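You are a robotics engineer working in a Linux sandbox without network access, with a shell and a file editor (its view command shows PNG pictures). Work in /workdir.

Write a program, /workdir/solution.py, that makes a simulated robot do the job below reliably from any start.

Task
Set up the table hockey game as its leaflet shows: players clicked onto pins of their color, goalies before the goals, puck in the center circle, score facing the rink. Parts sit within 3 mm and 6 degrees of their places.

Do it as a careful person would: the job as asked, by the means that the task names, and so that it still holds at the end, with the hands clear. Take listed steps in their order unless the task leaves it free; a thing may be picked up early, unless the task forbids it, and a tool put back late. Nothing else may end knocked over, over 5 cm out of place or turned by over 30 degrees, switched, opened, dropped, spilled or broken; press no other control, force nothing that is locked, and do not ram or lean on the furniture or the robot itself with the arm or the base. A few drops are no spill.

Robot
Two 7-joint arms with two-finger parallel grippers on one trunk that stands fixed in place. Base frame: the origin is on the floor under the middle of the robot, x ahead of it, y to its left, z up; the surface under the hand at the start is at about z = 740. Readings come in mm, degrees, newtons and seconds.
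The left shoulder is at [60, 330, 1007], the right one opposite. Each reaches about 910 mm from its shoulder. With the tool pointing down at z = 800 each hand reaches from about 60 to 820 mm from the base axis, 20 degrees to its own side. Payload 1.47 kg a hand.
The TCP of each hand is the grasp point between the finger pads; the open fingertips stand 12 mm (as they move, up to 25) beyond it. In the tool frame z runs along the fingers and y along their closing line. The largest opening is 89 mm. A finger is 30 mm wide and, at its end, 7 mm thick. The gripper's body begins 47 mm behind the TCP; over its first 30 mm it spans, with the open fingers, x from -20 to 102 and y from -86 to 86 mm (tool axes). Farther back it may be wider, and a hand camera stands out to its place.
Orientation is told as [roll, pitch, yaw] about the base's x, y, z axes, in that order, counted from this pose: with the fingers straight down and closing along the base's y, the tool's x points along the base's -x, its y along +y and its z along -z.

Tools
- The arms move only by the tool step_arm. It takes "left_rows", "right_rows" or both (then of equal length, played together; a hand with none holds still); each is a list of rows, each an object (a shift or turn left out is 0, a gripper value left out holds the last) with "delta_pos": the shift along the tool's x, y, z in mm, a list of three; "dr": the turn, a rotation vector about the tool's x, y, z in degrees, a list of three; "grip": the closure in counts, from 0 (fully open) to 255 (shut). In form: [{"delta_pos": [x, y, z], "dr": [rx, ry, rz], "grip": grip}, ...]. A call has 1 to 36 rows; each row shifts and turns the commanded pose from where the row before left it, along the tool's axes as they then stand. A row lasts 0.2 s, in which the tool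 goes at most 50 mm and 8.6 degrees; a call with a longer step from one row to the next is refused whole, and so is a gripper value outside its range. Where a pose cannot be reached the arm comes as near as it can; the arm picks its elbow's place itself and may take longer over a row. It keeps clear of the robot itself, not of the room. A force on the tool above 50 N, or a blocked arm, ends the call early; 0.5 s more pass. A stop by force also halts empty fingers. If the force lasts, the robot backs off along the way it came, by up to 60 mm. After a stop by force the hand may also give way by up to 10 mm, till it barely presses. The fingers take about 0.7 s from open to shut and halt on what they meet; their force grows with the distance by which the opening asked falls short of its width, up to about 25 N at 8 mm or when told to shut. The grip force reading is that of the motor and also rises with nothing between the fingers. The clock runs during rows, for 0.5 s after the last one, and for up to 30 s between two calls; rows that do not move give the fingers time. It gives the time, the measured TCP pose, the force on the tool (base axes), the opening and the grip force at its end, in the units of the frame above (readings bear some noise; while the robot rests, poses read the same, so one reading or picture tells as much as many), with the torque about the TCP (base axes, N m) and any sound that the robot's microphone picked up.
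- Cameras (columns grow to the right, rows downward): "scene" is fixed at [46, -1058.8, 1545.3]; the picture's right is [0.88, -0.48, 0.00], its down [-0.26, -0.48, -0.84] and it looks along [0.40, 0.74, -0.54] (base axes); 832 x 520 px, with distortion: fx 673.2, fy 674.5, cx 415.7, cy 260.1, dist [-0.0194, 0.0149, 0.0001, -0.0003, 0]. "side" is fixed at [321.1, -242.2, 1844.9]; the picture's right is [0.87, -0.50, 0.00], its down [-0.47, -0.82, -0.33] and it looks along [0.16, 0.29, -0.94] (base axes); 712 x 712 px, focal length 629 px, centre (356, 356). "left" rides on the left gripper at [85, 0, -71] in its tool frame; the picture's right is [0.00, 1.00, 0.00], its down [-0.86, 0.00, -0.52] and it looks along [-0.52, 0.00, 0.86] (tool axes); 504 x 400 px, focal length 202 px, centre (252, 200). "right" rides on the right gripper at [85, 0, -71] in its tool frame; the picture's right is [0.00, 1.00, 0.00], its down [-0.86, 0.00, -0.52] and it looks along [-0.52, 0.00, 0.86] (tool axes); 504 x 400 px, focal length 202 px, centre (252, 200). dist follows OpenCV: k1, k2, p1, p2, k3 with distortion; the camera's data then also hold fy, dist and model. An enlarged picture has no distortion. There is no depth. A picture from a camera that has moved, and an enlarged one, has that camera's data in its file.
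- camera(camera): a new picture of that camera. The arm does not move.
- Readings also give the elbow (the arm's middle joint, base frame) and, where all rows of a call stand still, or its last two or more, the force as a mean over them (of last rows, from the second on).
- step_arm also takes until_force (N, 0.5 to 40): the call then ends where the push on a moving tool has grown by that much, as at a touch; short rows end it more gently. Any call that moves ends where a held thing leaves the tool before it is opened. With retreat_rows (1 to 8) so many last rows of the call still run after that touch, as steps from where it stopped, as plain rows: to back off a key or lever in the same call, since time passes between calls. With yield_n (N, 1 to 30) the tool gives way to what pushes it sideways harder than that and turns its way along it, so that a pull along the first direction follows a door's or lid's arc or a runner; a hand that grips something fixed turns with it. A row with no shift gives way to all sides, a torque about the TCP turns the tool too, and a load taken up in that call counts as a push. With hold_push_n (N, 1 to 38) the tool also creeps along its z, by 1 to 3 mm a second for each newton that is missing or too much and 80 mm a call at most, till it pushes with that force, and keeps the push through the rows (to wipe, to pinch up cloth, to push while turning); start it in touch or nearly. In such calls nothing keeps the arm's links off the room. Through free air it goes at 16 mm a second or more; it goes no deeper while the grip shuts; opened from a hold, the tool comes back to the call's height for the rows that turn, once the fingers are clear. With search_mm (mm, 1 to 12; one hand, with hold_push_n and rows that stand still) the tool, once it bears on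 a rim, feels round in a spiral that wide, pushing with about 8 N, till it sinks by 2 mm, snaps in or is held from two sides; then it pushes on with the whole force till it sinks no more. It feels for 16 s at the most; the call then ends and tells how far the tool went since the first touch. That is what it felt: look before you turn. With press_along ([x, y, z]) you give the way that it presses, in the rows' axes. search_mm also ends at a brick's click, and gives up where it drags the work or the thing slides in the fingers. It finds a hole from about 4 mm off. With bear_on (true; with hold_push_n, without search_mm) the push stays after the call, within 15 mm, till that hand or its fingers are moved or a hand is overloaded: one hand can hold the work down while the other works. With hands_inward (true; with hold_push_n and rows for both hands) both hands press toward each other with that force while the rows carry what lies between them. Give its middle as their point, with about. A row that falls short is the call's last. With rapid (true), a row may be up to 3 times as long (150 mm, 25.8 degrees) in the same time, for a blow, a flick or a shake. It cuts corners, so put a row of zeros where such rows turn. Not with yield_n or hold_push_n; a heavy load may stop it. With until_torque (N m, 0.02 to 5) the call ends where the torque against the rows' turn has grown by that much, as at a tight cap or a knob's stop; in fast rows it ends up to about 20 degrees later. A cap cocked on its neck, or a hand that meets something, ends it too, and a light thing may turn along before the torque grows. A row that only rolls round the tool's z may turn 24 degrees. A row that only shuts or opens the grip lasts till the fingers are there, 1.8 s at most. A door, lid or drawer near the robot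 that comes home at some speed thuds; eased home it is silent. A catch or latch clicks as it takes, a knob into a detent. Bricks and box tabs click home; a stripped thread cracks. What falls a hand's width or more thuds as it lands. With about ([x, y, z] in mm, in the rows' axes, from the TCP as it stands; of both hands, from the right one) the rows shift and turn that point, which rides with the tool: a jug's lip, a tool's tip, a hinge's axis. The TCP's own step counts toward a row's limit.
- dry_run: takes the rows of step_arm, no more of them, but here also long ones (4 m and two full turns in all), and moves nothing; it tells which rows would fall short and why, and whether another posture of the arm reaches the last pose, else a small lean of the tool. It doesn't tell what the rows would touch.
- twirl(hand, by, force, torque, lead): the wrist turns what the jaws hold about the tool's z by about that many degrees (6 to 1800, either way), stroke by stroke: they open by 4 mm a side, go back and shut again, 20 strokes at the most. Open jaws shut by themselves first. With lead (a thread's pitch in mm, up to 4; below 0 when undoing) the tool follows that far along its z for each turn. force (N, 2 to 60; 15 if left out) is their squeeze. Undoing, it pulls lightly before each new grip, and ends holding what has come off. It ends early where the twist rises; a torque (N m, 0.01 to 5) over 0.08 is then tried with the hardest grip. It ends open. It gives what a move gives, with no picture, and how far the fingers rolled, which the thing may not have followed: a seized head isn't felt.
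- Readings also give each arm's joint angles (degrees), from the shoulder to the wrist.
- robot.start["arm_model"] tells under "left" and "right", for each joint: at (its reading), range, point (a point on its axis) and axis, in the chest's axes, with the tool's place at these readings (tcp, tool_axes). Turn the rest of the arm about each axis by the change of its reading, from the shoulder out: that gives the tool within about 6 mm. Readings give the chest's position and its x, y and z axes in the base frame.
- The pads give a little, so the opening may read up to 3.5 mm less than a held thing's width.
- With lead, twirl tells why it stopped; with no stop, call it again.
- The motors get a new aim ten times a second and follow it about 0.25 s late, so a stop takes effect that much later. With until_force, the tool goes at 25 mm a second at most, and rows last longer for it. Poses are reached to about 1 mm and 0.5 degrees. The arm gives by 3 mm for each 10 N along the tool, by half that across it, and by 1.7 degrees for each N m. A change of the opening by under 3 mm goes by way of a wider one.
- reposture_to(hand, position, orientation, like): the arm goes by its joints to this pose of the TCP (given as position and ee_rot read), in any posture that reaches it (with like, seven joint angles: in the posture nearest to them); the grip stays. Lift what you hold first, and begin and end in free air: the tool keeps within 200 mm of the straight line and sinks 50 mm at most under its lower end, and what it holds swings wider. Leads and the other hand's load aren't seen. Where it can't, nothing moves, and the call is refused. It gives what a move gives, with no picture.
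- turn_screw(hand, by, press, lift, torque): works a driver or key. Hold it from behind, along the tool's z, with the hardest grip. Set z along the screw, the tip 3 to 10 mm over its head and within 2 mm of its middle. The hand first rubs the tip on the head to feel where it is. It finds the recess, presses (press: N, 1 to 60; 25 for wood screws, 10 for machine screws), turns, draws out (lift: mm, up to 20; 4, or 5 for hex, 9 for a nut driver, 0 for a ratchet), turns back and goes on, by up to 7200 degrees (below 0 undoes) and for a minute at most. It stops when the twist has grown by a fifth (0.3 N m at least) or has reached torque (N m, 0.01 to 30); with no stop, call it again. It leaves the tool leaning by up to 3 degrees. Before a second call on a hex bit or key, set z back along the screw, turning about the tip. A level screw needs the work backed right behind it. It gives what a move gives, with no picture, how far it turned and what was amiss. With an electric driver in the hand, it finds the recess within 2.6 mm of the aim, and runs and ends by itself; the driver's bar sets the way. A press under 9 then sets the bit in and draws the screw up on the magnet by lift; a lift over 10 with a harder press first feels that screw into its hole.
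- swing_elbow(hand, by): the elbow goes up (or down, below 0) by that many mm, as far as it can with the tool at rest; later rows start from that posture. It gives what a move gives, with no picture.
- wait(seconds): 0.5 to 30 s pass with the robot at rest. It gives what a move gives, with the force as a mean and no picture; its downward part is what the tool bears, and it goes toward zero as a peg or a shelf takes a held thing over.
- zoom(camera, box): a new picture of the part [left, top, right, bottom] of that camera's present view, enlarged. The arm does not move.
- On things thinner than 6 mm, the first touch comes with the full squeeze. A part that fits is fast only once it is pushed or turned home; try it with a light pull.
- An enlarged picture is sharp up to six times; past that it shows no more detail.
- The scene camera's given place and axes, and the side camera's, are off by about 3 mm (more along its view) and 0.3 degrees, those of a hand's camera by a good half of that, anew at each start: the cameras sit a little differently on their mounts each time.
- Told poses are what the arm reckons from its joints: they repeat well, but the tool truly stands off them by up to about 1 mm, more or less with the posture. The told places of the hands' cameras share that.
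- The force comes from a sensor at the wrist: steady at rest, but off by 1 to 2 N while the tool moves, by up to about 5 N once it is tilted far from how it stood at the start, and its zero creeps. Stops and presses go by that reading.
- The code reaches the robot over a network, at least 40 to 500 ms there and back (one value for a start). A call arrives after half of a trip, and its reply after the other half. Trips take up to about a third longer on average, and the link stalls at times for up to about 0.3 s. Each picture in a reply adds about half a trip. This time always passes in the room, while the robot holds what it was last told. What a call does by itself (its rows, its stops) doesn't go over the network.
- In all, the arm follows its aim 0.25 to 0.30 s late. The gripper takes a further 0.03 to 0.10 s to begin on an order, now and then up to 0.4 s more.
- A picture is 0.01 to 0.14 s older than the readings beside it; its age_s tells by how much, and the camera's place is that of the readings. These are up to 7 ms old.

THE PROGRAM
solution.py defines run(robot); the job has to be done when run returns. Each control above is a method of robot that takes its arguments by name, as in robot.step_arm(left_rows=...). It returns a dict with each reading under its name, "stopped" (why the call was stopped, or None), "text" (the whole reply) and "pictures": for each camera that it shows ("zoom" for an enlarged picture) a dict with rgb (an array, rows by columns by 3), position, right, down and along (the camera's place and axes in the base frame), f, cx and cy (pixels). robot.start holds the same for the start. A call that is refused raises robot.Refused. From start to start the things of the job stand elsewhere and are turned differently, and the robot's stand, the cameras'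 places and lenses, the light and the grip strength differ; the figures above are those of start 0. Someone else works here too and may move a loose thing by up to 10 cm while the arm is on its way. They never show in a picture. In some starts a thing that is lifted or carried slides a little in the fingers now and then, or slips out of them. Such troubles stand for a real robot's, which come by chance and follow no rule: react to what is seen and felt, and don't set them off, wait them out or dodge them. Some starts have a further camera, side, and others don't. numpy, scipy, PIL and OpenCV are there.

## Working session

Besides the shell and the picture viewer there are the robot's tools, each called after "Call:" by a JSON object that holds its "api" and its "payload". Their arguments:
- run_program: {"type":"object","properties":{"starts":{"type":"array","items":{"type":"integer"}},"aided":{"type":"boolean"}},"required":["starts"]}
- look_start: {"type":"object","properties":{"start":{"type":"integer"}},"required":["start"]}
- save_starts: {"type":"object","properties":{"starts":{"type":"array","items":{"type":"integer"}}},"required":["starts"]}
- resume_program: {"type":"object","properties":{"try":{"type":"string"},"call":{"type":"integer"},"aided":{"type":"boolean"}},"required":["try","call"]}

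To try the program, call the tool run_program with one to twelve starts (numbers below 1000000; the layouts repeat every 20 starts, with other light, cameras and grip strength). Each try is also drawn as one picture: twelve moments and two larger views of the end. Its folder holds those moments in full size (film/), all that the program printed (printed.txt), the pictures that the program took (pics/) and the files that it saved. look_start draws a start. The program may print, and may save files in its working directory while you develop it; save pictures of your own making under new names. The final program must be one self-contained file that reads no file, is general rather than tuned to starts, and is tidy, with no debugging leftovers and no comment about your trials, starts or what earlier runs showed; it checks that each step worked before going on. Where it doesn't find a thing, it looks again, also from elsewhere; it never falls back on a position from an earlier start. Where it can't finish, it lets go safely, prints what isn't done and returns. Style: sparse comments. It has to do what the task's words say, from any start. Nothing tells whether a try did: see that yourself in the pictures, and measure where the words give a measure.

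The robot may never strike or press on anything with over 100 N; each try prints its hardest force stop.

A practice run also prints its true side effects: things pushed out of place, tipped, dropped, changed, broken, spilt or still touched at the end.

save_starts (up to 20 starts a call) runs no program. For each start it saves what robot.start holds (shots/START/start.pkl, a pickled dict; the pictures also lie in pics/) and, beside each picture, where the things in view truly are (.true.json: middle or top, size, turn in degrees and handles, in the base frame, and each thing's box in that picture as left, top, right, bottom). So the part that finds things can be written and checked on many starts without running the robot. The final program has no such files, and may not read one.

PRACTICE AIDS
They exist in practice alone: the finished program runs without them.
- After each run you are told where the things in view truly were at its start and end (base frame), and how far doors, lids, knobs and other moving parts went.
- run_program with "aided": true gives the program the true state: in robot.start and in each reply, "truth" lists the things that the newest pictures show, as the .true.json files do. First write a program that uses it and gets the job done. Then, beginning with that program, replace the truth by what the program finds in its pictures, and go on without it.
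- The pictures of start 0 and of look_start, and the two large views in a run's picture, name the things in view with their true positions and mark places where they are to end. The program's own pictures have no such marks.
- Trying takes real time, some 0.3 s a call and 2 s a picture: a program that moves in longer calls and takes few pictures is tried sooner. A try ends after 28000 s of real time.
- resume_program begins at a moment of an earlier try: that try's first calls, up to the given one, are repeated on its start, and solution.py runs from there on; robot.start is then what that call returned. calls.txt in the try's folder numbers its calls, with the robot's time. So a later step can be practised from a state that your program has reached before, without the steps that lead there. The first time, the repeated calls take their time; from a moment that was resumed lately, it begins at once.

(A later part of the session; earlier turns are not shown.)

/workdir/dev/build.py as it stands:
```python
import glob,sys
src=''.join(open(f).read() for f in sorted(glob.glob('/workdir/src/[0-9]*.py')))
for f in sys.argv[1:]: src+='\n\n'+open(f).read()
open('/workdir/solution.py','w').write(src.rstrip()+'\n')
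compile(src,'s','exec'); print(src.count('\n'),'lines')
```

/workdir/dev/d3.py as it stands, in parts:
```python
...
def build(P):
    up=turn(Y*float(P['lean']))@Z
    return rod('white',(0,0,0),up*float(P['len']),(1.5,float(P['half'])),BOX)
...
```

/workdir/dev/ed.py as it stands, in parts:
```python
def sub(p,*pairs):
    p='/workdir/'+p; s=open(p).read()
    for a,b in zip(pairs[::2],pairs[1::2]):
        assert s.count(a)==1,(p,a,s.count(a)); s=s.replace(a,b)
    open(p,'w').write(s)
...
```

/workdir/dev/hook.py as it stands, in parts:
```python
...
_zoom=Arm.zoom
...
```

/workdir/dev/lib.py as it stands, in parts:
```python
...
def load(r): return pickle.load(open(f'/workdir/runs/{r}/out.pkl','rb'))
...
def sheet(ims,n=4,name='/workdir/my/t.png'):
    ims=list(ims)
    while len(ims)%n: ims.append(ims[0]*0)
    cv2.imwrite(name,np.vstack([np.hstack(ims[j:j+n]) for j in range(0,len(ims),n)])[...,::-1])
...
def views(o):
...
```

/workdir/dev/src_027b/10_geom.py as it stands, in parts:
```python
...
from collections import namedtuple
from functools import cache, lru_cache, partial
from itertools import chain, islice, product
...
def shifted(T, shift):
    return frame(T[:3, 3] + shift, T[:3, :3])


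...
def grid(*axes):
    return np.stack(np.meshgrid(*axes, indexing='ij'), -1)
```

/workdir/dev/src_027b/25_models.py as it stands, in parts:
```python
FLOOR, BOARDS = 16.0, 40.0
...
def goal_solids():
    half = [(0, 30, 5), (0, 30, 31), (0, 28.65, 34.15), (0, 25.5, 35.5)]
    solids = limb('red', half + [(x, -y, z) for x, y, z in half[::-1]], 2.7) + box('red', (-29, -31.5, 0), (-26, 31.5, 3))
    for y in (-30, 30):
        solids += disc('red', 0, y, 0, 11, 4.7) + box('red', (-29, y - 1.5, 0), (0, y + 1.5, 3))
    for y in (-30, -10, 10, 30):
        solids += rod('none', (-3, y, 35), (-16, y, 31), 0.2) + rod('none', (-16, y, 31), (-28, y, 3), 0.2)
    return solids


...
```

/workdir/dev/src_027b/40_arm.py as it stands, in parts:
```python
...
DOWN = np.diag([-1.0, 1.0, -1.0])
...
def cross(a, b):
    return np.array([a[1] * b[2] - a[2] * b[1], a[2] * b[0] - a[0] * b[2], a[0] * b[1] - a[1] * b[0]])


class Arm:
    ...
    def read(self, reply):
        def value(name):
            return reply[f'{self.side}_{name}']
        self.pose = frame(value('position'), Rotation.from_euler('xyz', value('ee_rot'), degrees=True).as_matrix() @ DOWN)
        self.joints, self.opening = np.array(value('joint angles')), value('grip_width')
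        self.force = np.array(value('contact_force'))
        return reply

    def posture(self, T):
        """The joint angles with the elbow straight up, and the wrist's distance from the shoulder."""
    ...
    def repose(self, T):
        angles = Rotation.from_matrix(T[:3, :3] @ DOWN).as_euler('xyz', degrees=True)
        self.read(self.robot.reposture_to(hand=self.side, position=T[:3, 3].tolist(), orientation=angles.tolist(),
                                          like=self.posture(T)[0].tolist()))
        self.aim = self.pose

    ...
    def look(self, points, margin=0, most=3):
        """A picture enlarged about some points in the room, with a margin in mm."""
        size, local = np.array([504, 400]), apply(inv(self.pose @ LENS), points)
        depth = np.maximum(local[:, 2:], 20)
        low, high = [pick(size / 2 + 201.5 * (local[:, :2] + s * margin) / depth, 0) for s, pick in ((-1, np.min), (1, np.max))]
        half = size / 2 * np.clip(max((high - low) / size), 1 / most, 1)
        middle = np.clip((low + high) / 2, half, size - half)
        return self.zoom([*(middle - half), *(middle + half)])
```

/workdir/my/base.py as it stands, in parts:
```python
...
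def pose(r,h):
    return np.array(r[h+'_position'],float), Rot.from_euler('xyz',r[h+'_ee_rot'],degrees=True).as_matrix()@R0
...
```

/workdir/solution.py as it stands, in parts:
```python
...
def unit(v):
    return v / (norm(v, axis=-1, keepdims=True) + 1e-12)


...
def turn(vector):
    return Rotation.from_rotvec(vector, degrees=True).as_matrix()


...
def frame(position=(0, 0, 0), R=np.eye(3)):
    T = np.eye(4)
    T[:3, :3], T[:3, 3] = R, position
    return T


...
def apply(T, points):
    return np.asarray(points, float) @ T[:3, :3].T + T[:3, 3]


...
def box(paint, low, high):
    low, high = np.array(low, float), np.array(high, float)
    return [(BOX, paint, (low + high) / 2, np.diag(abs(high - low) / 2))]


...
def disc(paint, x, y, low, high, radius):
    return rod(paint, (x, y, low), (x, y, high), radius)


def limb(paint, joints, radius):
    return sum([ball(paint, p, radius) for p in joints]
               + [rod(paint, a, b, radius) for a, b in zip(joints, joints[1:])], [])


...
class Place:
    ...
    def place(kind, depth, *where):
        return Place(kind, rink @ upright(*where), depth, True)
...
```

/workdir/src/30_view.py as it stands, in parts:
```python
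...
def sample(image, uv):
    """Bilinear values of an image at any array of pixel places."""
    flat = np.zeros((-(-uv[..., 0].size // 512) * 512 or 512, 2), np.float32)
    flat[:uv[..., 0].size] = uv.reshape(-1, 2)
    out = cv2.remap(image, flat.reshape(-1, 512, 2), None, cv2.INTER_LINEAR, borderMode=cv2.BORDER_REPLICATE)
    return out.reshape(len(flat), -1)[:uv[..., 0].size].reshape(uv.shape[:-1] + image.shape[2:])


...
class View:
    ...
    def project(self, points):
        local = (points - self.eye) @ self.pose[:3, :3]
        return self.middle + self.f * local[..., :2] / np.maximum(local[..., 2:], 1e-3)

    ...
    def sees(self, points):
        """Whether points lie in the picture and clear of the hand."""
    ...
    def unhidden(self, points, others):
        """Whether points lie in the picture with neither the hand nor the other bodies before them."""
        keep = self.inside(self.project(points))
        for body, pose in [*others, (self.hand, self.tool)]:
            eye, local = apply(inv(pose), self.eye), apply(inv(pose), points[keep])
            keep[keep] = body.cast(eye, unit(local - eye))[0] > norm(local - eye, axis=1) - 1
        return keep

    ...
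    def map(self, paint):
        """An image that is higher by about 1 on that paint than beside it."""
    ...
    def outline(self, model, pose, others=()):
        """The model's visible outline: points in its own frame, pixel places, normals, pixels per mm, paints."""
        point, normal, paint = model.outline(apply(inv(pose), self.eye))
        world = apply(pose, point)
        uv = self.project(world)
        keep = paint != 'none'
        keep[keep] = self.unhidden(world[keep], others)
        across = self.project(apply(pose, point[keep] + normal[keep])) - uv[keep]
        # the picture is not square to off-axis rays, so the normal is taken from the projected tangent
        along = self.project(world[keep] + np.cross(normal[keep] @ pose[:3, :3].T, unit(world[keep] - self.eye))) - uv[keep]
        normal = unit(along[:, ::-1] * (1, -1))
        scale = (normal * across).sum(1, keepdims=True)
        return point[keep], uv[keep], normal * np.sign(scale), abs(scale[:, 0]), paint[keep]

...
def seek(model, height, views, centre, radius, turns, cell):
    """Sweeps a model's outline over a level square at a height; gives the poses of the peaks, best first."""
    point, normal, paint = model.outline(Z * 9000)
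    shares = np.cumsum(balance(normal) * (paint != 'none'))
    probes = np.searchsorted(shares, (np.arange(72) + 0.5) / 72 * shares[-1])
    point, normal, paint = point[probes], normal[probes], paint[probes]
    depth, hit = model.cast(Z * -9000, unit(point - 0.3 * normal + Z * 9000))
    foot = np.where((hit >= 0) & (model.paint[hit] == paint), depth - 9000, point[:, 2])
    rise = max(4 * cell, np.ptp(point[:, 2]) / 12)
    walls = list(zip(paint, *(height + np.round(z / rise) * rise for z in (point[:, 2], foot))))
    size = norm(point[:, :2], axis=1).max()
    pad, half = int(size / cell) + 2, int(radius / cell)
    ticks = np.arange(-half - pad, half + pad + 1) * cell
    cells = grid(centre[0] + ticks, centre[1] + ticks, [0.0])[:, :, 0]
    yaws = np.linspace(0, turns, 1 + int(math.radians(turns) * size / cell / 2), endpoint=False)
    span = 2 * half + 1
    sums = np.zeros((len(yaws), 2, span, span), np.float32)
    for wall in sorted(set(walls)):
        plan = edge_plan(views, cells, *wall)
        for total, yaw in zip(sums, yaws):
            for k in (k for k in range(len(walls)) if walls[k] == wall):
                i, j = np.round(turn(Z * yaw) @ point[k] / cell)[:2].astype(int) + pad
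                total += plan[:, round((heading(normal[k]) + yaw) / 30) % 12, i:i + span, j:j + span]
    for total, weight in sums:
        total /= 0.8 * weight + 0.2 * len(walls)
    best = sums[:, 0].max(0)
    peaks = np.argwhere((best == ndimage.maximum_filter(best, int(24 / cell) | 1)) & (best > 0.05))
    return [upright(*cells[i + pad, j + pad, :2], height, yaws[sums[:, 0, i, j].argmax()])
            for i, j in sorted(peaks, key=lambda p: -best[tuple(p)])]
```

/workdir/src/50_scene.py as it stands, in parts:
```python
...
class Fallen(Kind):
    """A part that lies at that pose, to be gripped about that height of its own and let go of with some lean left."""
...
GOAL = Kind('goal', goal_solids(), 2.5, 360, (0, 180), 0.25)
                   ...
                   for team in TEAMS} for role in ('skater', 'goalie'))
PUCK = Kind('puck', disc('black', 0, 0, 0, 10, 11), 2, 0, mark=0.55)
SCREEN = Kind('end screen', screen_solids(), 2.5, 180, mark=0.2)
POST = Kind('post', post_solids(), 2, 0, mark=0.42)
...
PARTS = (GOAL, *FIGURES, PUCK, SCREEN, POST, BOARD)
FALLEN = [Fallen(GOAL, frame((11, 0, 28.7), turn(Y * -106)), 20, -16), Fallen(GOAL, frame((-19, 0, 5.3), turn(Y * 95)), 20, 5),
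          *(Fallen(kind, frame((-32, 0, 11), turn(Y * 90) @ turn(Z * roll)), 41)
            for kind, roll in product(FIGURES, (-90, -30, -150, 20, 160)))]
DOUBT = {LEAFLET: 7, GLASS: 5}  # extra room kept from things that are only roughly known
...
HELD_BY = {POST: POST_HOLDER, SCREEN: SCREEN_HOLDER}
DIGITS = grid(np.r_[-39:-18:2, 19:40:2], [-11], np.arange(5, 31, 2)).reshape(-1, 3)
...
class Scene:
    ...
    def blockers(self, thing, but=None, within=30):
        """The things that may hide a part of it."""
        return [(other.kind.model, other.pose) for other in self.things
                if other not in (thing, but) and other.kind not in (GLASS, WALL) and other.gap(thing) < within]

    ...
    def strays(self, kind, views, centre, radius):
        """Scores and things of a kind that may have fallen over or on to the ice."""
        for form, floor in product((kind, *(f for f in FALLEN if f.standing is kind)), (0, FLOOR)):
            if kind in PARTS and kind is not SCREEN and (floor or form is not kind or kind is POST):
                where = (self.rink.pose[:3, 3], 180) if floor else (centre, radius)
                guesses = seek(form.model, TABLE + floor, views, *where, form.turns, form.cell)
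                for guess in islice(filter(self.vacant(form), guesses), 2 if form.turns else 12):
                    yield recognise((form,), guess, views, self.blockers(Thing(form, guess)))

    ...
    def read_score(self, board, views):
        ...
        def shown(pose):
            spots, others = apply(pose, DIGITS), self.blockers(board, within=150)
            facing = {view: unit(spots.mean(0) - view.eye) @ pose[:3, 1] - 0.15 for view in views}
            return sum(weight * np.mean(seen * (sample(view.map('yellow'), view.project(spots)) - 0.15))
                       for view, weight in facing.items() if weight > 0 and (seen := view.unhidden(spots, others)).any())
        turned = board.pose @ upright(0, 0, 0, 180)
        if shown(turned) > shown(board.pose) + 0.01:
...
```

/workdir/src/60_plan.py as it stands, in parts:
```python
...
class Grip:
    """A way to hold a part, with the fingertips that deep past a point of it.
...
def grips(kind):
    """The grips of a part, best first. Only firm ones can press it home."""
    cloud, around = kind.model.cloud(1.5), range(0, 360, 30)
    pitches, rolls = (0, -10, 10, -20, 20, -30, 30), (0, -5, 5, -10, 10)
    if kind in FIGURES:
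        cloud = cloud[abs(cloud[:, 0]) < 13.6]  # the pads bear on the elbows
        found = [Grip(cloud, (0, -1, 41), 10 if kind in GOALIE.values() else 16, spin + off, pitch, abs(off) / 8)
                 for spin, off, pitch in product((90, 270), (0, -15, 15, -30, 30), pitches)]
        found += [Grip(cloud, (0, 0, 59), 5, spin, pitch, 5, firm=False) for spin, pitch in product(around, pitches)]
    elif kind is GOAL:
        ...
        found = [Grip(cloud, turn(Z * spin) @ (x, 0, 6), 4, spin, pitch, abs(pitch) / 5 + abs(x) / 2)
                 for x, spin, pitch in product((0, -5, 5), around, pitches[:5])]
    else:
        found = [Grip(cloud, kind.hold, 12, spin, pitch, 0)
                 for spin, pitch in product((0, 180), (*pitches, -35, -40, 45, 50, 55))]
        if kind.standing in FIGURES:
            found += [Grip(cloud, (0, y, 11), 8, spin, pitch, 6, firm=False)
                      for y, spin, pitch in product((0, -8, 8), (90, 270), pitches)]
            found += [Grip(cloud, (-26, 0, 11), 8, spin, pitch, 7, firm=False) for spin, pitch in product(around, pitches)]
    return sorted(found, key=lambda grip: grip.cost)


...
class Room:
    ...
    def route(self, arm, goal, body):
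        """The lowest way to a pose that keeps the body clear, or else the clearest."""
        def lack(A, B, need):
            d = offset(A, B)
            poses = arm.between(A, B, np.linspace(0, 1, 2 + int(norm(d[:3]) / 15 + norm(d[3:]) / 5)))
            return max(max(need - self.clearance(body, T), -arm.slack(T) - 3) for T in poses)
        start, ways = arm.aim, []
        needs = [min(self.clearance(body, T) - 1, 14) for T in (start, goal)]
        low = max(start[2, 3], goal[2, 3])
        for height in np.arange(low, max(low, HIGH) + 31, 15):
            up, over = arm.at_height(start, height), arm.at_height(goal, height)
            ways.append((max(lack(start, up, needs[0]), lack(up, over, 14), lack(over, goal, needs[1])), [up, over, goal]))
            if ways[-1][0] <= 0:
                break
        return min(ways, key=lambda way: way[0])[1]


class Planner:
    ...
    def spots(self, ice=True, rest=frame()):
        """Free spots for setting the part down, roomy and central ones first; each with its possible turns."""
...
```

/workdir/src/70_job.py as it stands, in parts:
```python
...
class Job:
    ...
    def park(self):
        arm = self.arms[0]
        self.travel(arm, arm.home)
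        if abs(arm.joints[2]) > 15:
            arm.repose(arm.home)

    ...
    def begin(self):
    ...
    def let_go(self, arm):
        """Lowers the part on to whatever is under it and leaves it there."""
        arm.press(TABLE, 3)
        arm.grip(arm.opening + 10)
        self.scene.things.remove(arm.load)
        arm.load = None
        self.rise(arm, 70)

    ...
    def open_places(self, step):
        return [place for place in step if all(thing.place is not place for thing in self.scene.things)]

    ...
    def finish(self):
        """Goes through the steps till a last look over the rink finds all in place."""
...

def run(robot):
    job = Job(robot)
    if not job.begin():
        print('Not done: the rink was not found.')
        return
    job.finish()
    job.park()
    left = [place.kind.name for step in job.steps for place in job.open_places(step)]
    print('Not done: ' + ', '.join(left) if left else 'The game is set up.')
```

```bash
cd /workdir; export OMP_NUM_THREADS=1 OPENBLAS_NUM_THREADS=1
python3 - <<'E'
exec(open('/workdir/dev/ed.py').read())
p='src/50_scene.py'
sub(p,"disc('black', 0, 0, 0, 10, 11)","disc('black', 0, 0, 0, 10, 10.6)")
sub(p,"""FALLEN = [Fallen(GOAL, frame((11, 0, 28.7), turn(Y * -106)), 20, -16), Fallen(GOAL, frame((-19, 0, 5.3), turn(Y * 95)), 20, 5),
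""","""FALLEN = [Fallen(GOAL, frame((11, 0, 28.7), turn(Y * -106)), 20, -16),
          Fallen(GOAL, frame((-19, 0, 5.3), turn(Y * 95)), 20, 5),
""")
sub(p,'''        """Scores and things of a kind that may have fallen over or on to the ice."""
        for form, floor in product((kind, *(f for f in FALLEN if f.standing is kind)), (0, FLOOR)):
            if kind in PARTS and kind is not SCREEN and (floor or form is not kind or kind is POST):
''','''        """Scores and things of a kind that may have fallen over, on to the ice or beside their holder."""
        for form, floor in product((kind, *(f for f in FALLEN if f.standing is kind)), (0, FLOOR)):
            if kind in PARTS and kind is not SCREEN and (floor or form is not kind or kind in HELD_BY):
''')
sub(p,'''            spots, others = apply(pose, DIGITS), self.blockers(board, within=150)
            facing = {view: unit(spots.mean(0) - view.eye) @ pose[:3, 1] - 0.15 for view in views}
            return sum(weight * np.mean(seen * (sample(view.map('yellow'), view.project(spots)) - 0.15))
                       for view, weight in facing.items() if weight > 0 and (seen := view.unhidden(spots, others)).any())
''','''            spots, others, total = apply(pose, DIGITS), self.blockers(board, within=150), 0
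            for view in views:
                facing = unit(spots.mean(0) - view.eye) @ pose[:3, 1] - 0.15
                if facing > 0 and (seen := view.unhidden(spots, others)).any():
                    total += facing * np.mean(seen * (sample(view.map('yellow'), view.project(spots)) - 0.15))
            return total
''')
p='src/25_models.py'
sub(p,"""    solids = limb('red', half + [(x, -y, z) for x, y, z in half[::-1]], 2.7) + box('red', (-29, -31.5, 0), (-26, 31.5, 3))
""","""    solids = limb('red', half + [(x, -y, z) for x, y, z in half[::-1]], 2.7)
    solids += box('red', (-29, -31.5, 0), (-26, 31.5, 3))
""")
p='src/30_view.py'
sub(p,"""        along = self.project(world[keep] + np.cross(normal[keep] @ pose[:3, :3].T, unit(world[keep] - self.eye))) - uv[keep]
        normal = unit(along[:, ::-1] * (1, -1))
""","""        tangent = np.cross(normal[keep] @ pose[:3, :3].T, unit(world[keep] - self.eye))
        normal = unit((self.project(world[keep] + tangent) - uv[keep])[:, ::-1] * (1, -1))
""")
p='src/40_arm.py'
sub(p,"""        self.pose = frame(value('position'), Rotation.from_euler('xyz', value('ee_rot'), degrees=True).as_matrix() @ DOWN)
""","""        turned = Rotation.from_euler('xyz', value('ee_rot'), degrees=True).as_matrix()
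        self.pose = frame(value('position'), turned @ DOWN)
""")
sub(p,"""        low, high = [pick(size / 2 + 201.5 * (local[:, :2] + s * margin) / depth, 0) for s, pick in ((-1, np.min), (1, np.max))]
""","""        low = size / 2 + 201.5 * np.min((local[:, :2] - margin) / depth, 0)
        high = size / 2 + 201.5 * np.max((local[:, :2] + margin) / depth, 0)
""")
p='src/60_plan.py'
sub(p,"""            found += [Grip(cloud, (-26, 0, 11), 8, spin, pitch, 7, firm=False) for spin, pitch in product(around, pitches)]
""","""            found += [Grip(cloud, (-26, 0, 11), 8, spin, pitch, 7, firm=False)
                      for spin, pitch in product(around, pitches)]
""")
sub(p,"""            ways.append((max(lack(start, up, needs[0]), lack(up, over, 14), lack(over, goal, needs[1])), [up, over, goal]))
            if ways[-1][0] <= 0:
""","""            worst = max(lack(start, up, needs[0]), lack(up, over, 14), lack(over, goal, needs[1]))
            ways.append((worst, [up, over, goal]))
            if worst <= 0:
""")
sub(p,'"""The grips of a part, best first. Only firm ones can press it home."""','"""The grips of a part, best first. Only firm ones can press it home or stand it up."""')
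E
awk 'length>120{print FILENAME": "FNR": "length}' src/*.py; python3 dev/build.py; python3 - <<'E'
import ast,collections
s=open('/workdir/solution.py').read(); t=ast.parse(s)
st=collections.Counter(); ld=collections.Counter()
for n in ast.walk(t):
    if isinstance(n,ast.Name): (st if isinstance(n.ctx,ast.Store) else ld)[n.id]+=1
    elif isinstance(n,ast.Attribute): (st if isinstance(n.ctx,ast.Store) else ld)[n.attr]+=1
    elif isinstance(n,(ast.FunctionDef,ast.ClassDef)): st[n.name]+=1
    elif isinstance(n,ast.alias): st[n.asname or n.name]+=1
print([k for k in st if not ld[k]])
for f in ast.walk(t):
    if isinstance(f,ast.FunctionDef):
        L={n.id for n in ast.walk(f) if isinstance(n,ast.Name) and isinstance(n.ctx,ast.Load)}
        S={n.id for n in ast.walk(f) if isinstance(n,ast.Name) and isinstance(n.ctx,ast.Store)}|{a.arg for a in f.args.args}
        if S-L-{'_','self'}: print(f.name,S-L-{'_','self'})
E
grep -n "^[A-Za-z#@]" solution.py | awk -F: 'NR>1{ } {print}' >/dev/null; grep -n -B3 "^# -----" solution.py | grep -v "^--" | cut -c1-80
```

```text
1561 lines
['run', '_']
seek {'total'}
easiest_move {'scene'}
22-norm = np.linalg.norm
23-
24-
25:# ---------------------------------------------------------------- geometry
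79-    return np.stack(np.meshgrid(*axes, indexing='ij'), -1)
80-
81-
82:# ---------------------------------------------------------------- solid mode
294-    return solids
295-
296-
297:# ---------------------------------------------------------------- pictures
549-    peaks = np.argwhere((best == ndimage.maximum_filter(best, int(24 / cell)
550-    return [upright(*cells[i + pad, j + pad, :2], height, yaws[sums[:, 0, i,
551-            for i, j in sorted(peaks, key=lambda p: -best[tuple(p)])]
552:# ---------------------------------------------------------------- arms
713-        half = size / 2 * np.clip(max((high - low) / size), 1 / most, 1)
714-        middle = np.clip((low + high) / 2, half, size - half)
715-        return self.zoom([*(middle - half), *(middle + half)])
716:# ---------------------------------------------------------------- the thing
916-        self.find(views, centre, radius, astray=True)
917-
918-
919:# ---------------------------------------------------------------- grips and
1182-    return NO_MOVE
1183-
1184-
1185:# ---------------------------------------------------------------- the job
```

```bash
cd /workdir; ls -t my | head -80 | tr '\n' ' '; ls runs | tr '\n' ' ' | cut -c1-900; ls runs/026_start60 runs/026_start60/film
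```

```text
t75.png t.png b.txt a.txt t46.png t42.png fig0.py top.png floor.png rinkm.py base.py tri.py kin.py sheet16.png sheet12.png sheet8.png sheet4.png sheet0.png sheet.py 002_start1 003_start0 004_start0 005_start0 006_start0 007_start0 008_start0 008_start13 008_start2 008_start3 008_start4 008_start5 009_start0 010_start1 011_start1 012_start1 013_start1 014_start1 015_start20 015_start24 015_start28 015_start30 016_start23 016_start34 016_start36 016_start44 017_start1 017_start2 018_start1 018_start2 019_start2 019_start6 019_start7 019_start9 020_start0 020_start10 020_start2 020_start3 020_start4 020_start6 021_start25 021_start27 021_start31 021_start32 021_start33 021_start35 021_start37 021_start38 021_start39 021_start48 021_start54 021_start56 022_start25 022_start27 022_start31 022_start32 022_start37 022_start38 022_start39 022_start48 022_start54 022_start56 023_start25 023_start27 023_start31 023_start37 023_start38 023_start48 023_start54 023_start56 024_start27 024_start37 024_start38 024_start39 024_start41 024_start49 024_start53 024_st
runs/026_start60:
calls.txt
film
film.png
out.pkl
pics
printed.txt
solution.py
trace.txt

runs/026_start60/film:
00_0s.png
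01_34s.png
02_73s.png
03_102s.png
04_171s.png
05_216s.png
06_306s.png
07_381s.png
08_471s.png
09_589s.png
10_810s.png
11_907s.png
```

View /workdir/runs/026_start60/film.png

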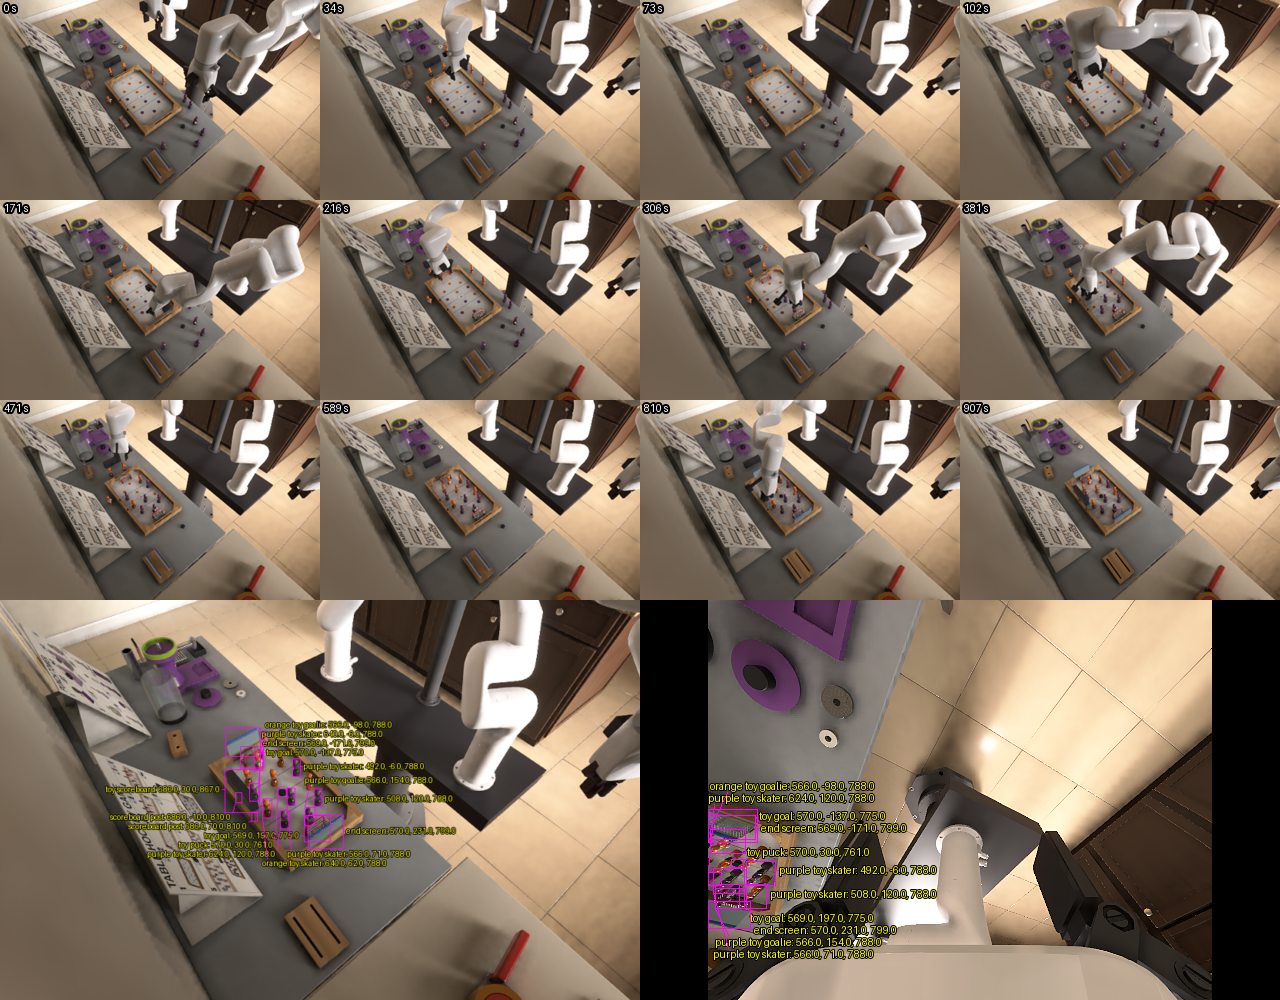

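```bash
cd /workdir; ls runs/002_start1 runs/002_start1/pics runs/003_start0/pics | head -60 | tr '\n' ' '; ls runs/001* pics 2>/dev/null | head -40 | tr '\n' ' '; cat runs/002_start1/calls.txt | head -30 | cut -c1-160
```

```text
runs/002_start1: pics  runs/002_start1/pics: 000_left.json 000_left.png 000_right.json 000_right.png 000_scene.json 000_scene.png 000_side.json 000_side.png  runs/003_start0/pics: 000_left.json 000_left.png 000_right.json 000_right.png 000_scene.json 000_scene.png 000_side.json 000_side.png 002_right.json 002_right.png 003_zoom.json 003_zoom.png 004_zoom.json 004_zoom.png 005_zoom.json 005_zoom.png pics: cat: runs/002_start1/calls.txt: No such file or directory
```

```bash
cd /workdir; python3 - <<'E'
import cv2,numpy as np
ims=[cv2.imread(f'runs/003_start0/pics/00{i}_zoom.png') for i in (3,4,5)]
print([i.shape for i in ims])
h=min(i.shape[0] for i in ims)
cv2.imwrite('my/t.png',np.hstack([i[:h] for i in ims]))
E
```

```text
[(400, 504, 3), (518, 832, 3), (712, 712, 3)]
```

View /workdir/my/t.png

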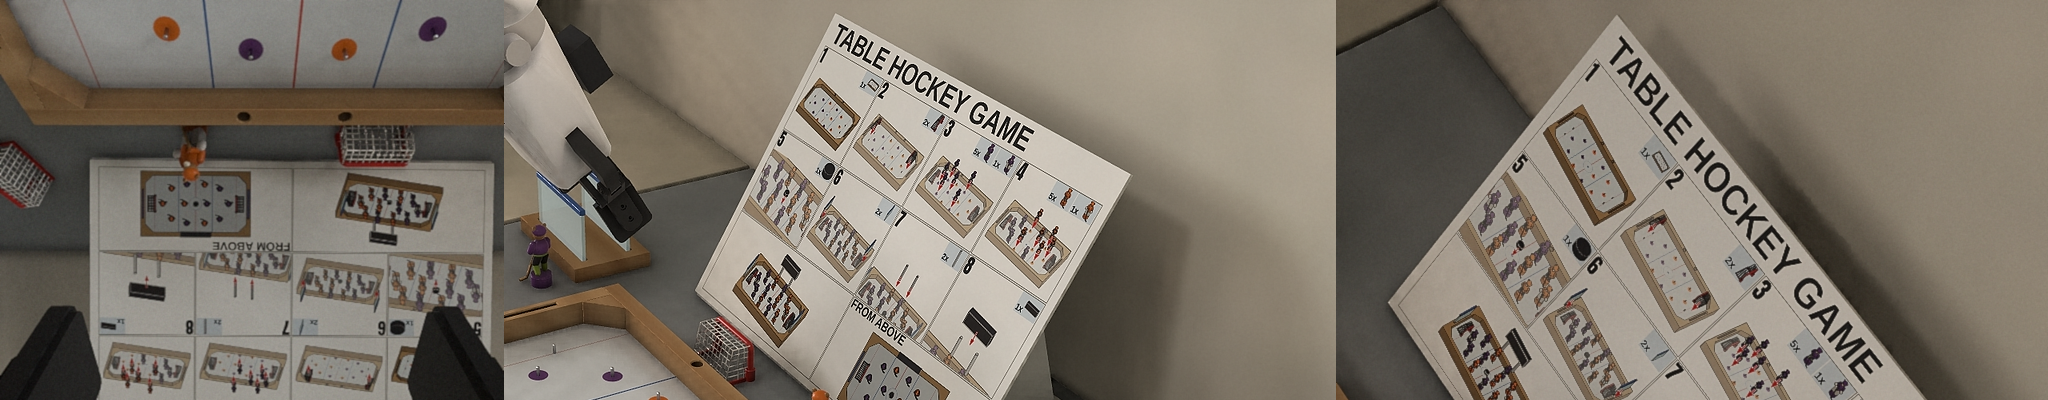

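```bash
cd /workdir; export OMP_NUM_THREADS=1; ls runs/00[4-9]_start0/pics runs/01[0-4]*/pics | grep -c zoom; cat > dev/z1.py <<'E'
exec(open('/workdir/dev/lib.py').read())
o=load('026_start60'); V=views(o); c=o['rink'][:3,3]
def rect(v,T,w,h,k):
    P=apply(T,grid(np.arange(-w,w,1/k),np.arange(h,-h,-1/k),[0.])[:,:,0].transpose(1,0,2))
    return np.clip(sample(np.float32(v.rgb),v.project(P))*1.3,0,255).astype('u1')
best=sorted(V[-12:],key=lambda v:-v.sees(apply(o['rink'],grid(np.arange(-200,200,20),np.arange(-120,120,20),[40]).reshape(-1,3))).mean())[:2]
a=[rect(v,shifted(o['rink'],Z*40),230,140,1.5) for v in best]
im=cv2.imread('/workdir/runs/003_start0/pics/004_zoom.png')[...,::-1]
src=np.float32([[381,330],[452,372],[410,455],[325,400]])
l=cv2.imread('/workdir/runs/003_start0/pics/003_zoom.png')[::-1,::-1,::-1][155:235,245:372]
l=cv2.resize(np.clip(l*1.9,0,255).astype('u1'),a[0].shape[1::-1],interpolation=cv2.INTER_CUBIC)
m=cv2.resize(np.clip(im[320:470,310:470]*1.7,0,255).astype('u1'),(450,420),interpolation=cv2.INTER_CUBIC); m=np.pad(m,((0,0),(0,240),(0,0)))
sheet([l,m]+a,2)
E
python3 dev/z1.py
```

```text
310
```

View /workdir/my/t.png

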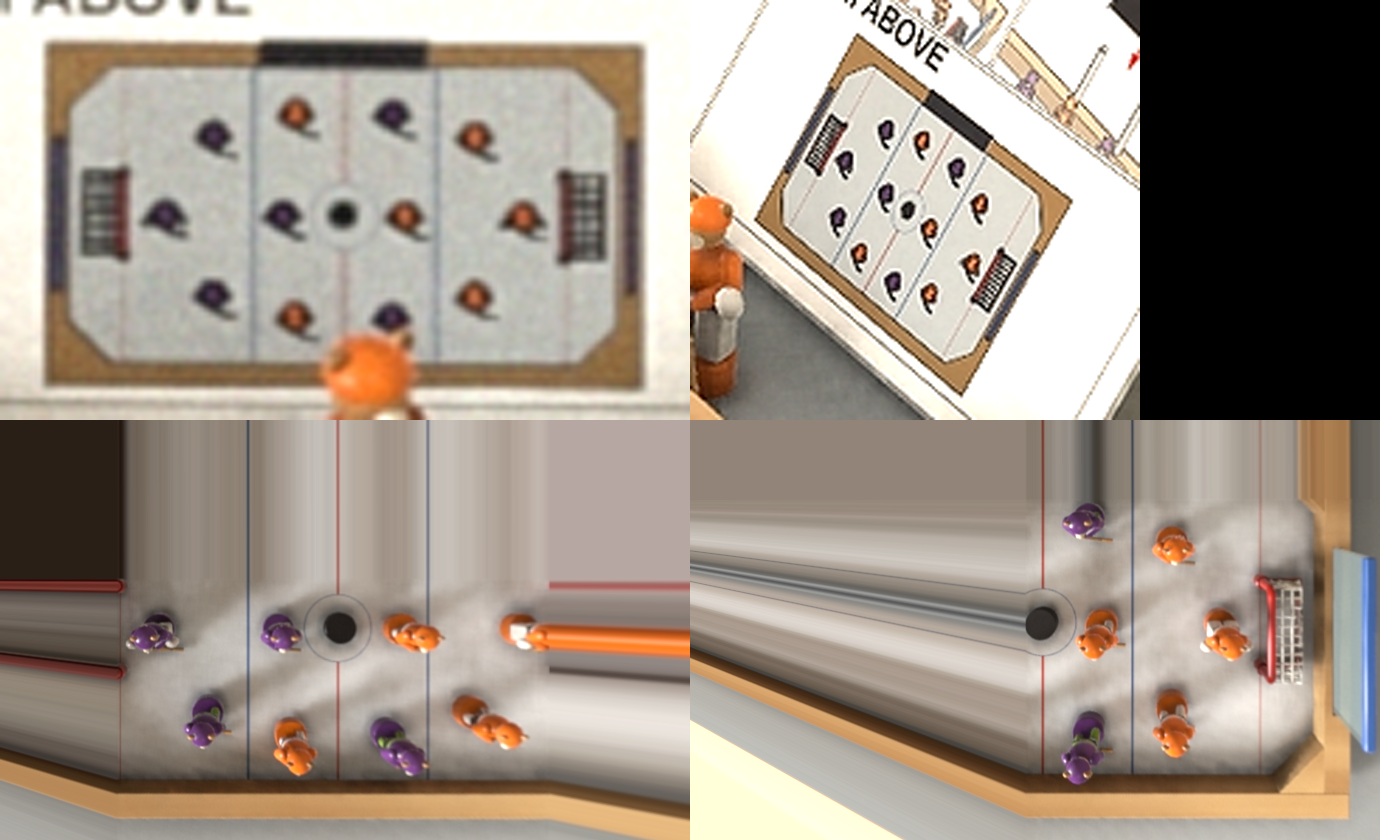

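```bash
cd /workdir; export OMP_NUM_THREADS=1 OPENBLAS_NUM_THREADS=1
python3 - <<'E'
exec(open('/workdir/dev/ed.py').read())
sub('dev/build.py',"src=''.join(open(f).read() for f in","src='\\n\\n\\n'.join(open(f).read().strip() for f in")
sub('dev/build.py',"src+='\\n\\n'+open(f).read()","src+='\\n\\n\\n'+open(f).read()")
sub('src/10_geom.py',"from functools import","from contextlib import suppress\nfrom functools import")
sub('src/40_arm.py',"""        self.read(self.robot.reposture_to(hand=self.side, position=T[:3, 3].tolist(), orientation=angles.tolist(),
                                          like=self.posture(T)[0].tolist()))
""","""        with suppress(self.robot.Refused):
            self.read(self.robot.reposture_to(hand=self.side, position=T[:3, 3].tolist(), orientation=angles.tolist(),
                                              like=self.posture(T)[0].tolist()))
""")
p='src/70_job.py'
s=open(p).read(); i=s.index('def run(robot):')
s=s[:i]+'''def run(robot):
    job = Job(robot)
    try:
        if job.begin():
            job.finish()
            job.park()
    except robot.Refused as refusal:
        print(f'A call was refused: {refusal}')
        if job.arms[0].load:
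            job.let_go(job.arms[0])
    left = [place.kind.name for step in job.steps for place in job.open_places(step)]
    if not job.steps:
        print('Not done: nothing is set up, as the rink was not located.')
    else:
        print('Not done: ' + ', '.join(left) if left else 'The game is set up.')
'''
open(p,'w').write(s)
sub('src/30_view.py',"""    for total, weight in sums:
        total /= 0.8 * weight + 0.2 * len(walls)
    best = sums[:, 0].max(0)
""","""    sums[:, 0] /= 0.8 * sums[:, 1] + 0.2 * len(walls)
    best = sums[:, 0].max(0)
""")
sub('src/30_view.py',"""    sums[:, 0] /= 0.8 * sums[:, 1] + 0.2 * len(walls)
    best = sums[:, 0].max(0)
""","""    for total, weight in sums:
        total /= 0.8 * weight + 0.2 * len(walls)
    best = sums[:, 0].max(0)
""")
E
python3 dev/build.py; awk 'length>120{print FILENAME": "FNR": "length}' solution.py
(python3 dev/p3.py 0 $(cat dev/la.txt) > my/a.txt 2>&1 &) ; python3 dev/p3.py 0 $(cat dev/lb.txt) > my/b.txt 2>&1; sleep 20; cat my/a.txt my/b.txt | cut -c1-170
```

```text
1572 lines
0 0 [570.  31.] 27 20 4s goalr5
1 0 [ 470. -120.] 27 20 1s 
2 0 [420.  30.] 27 20 1s 
3 0 [ 521. -121.] 27 20 2s skaterl5 puckl6 scorebr5
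4 0 [ 469. -170.] 27 21 3s skaterl7 skaterr12*H
5 0 [420.  29.] 27 20 1s 
6 0 [520. -20.] 27 20 2s goaliel5
7 0 [ 570. -120.] 27 21 2s screenr0R
8 0 [ 570. -170.] 27 21 1s screenr0R
9 0 [419.  29.] 26 19 1s 
10 0 [ 620. -120.] 27 21 4s screenr1R screenl5
11 0 [570. -70.] 27 22 10s scorebr5* screenr1R scorebr7
12 0 [519. -20.] 27 20 1s 
13 0 [ 470. -170.] 27 20 2s 
14 0 [520. -70.] 27 20 1s 
15 0 [ 470. -121.] 27 20 15s goalr20
16 0 [ 470. -121.] 27 20 2s goalier6
17 0 [470. -20.] 27 21 6s goalier0* goalr5
18 0 [470. -70.] 27 20 1s 
19 0 [ 469. -171.] 27 20 2s 
```

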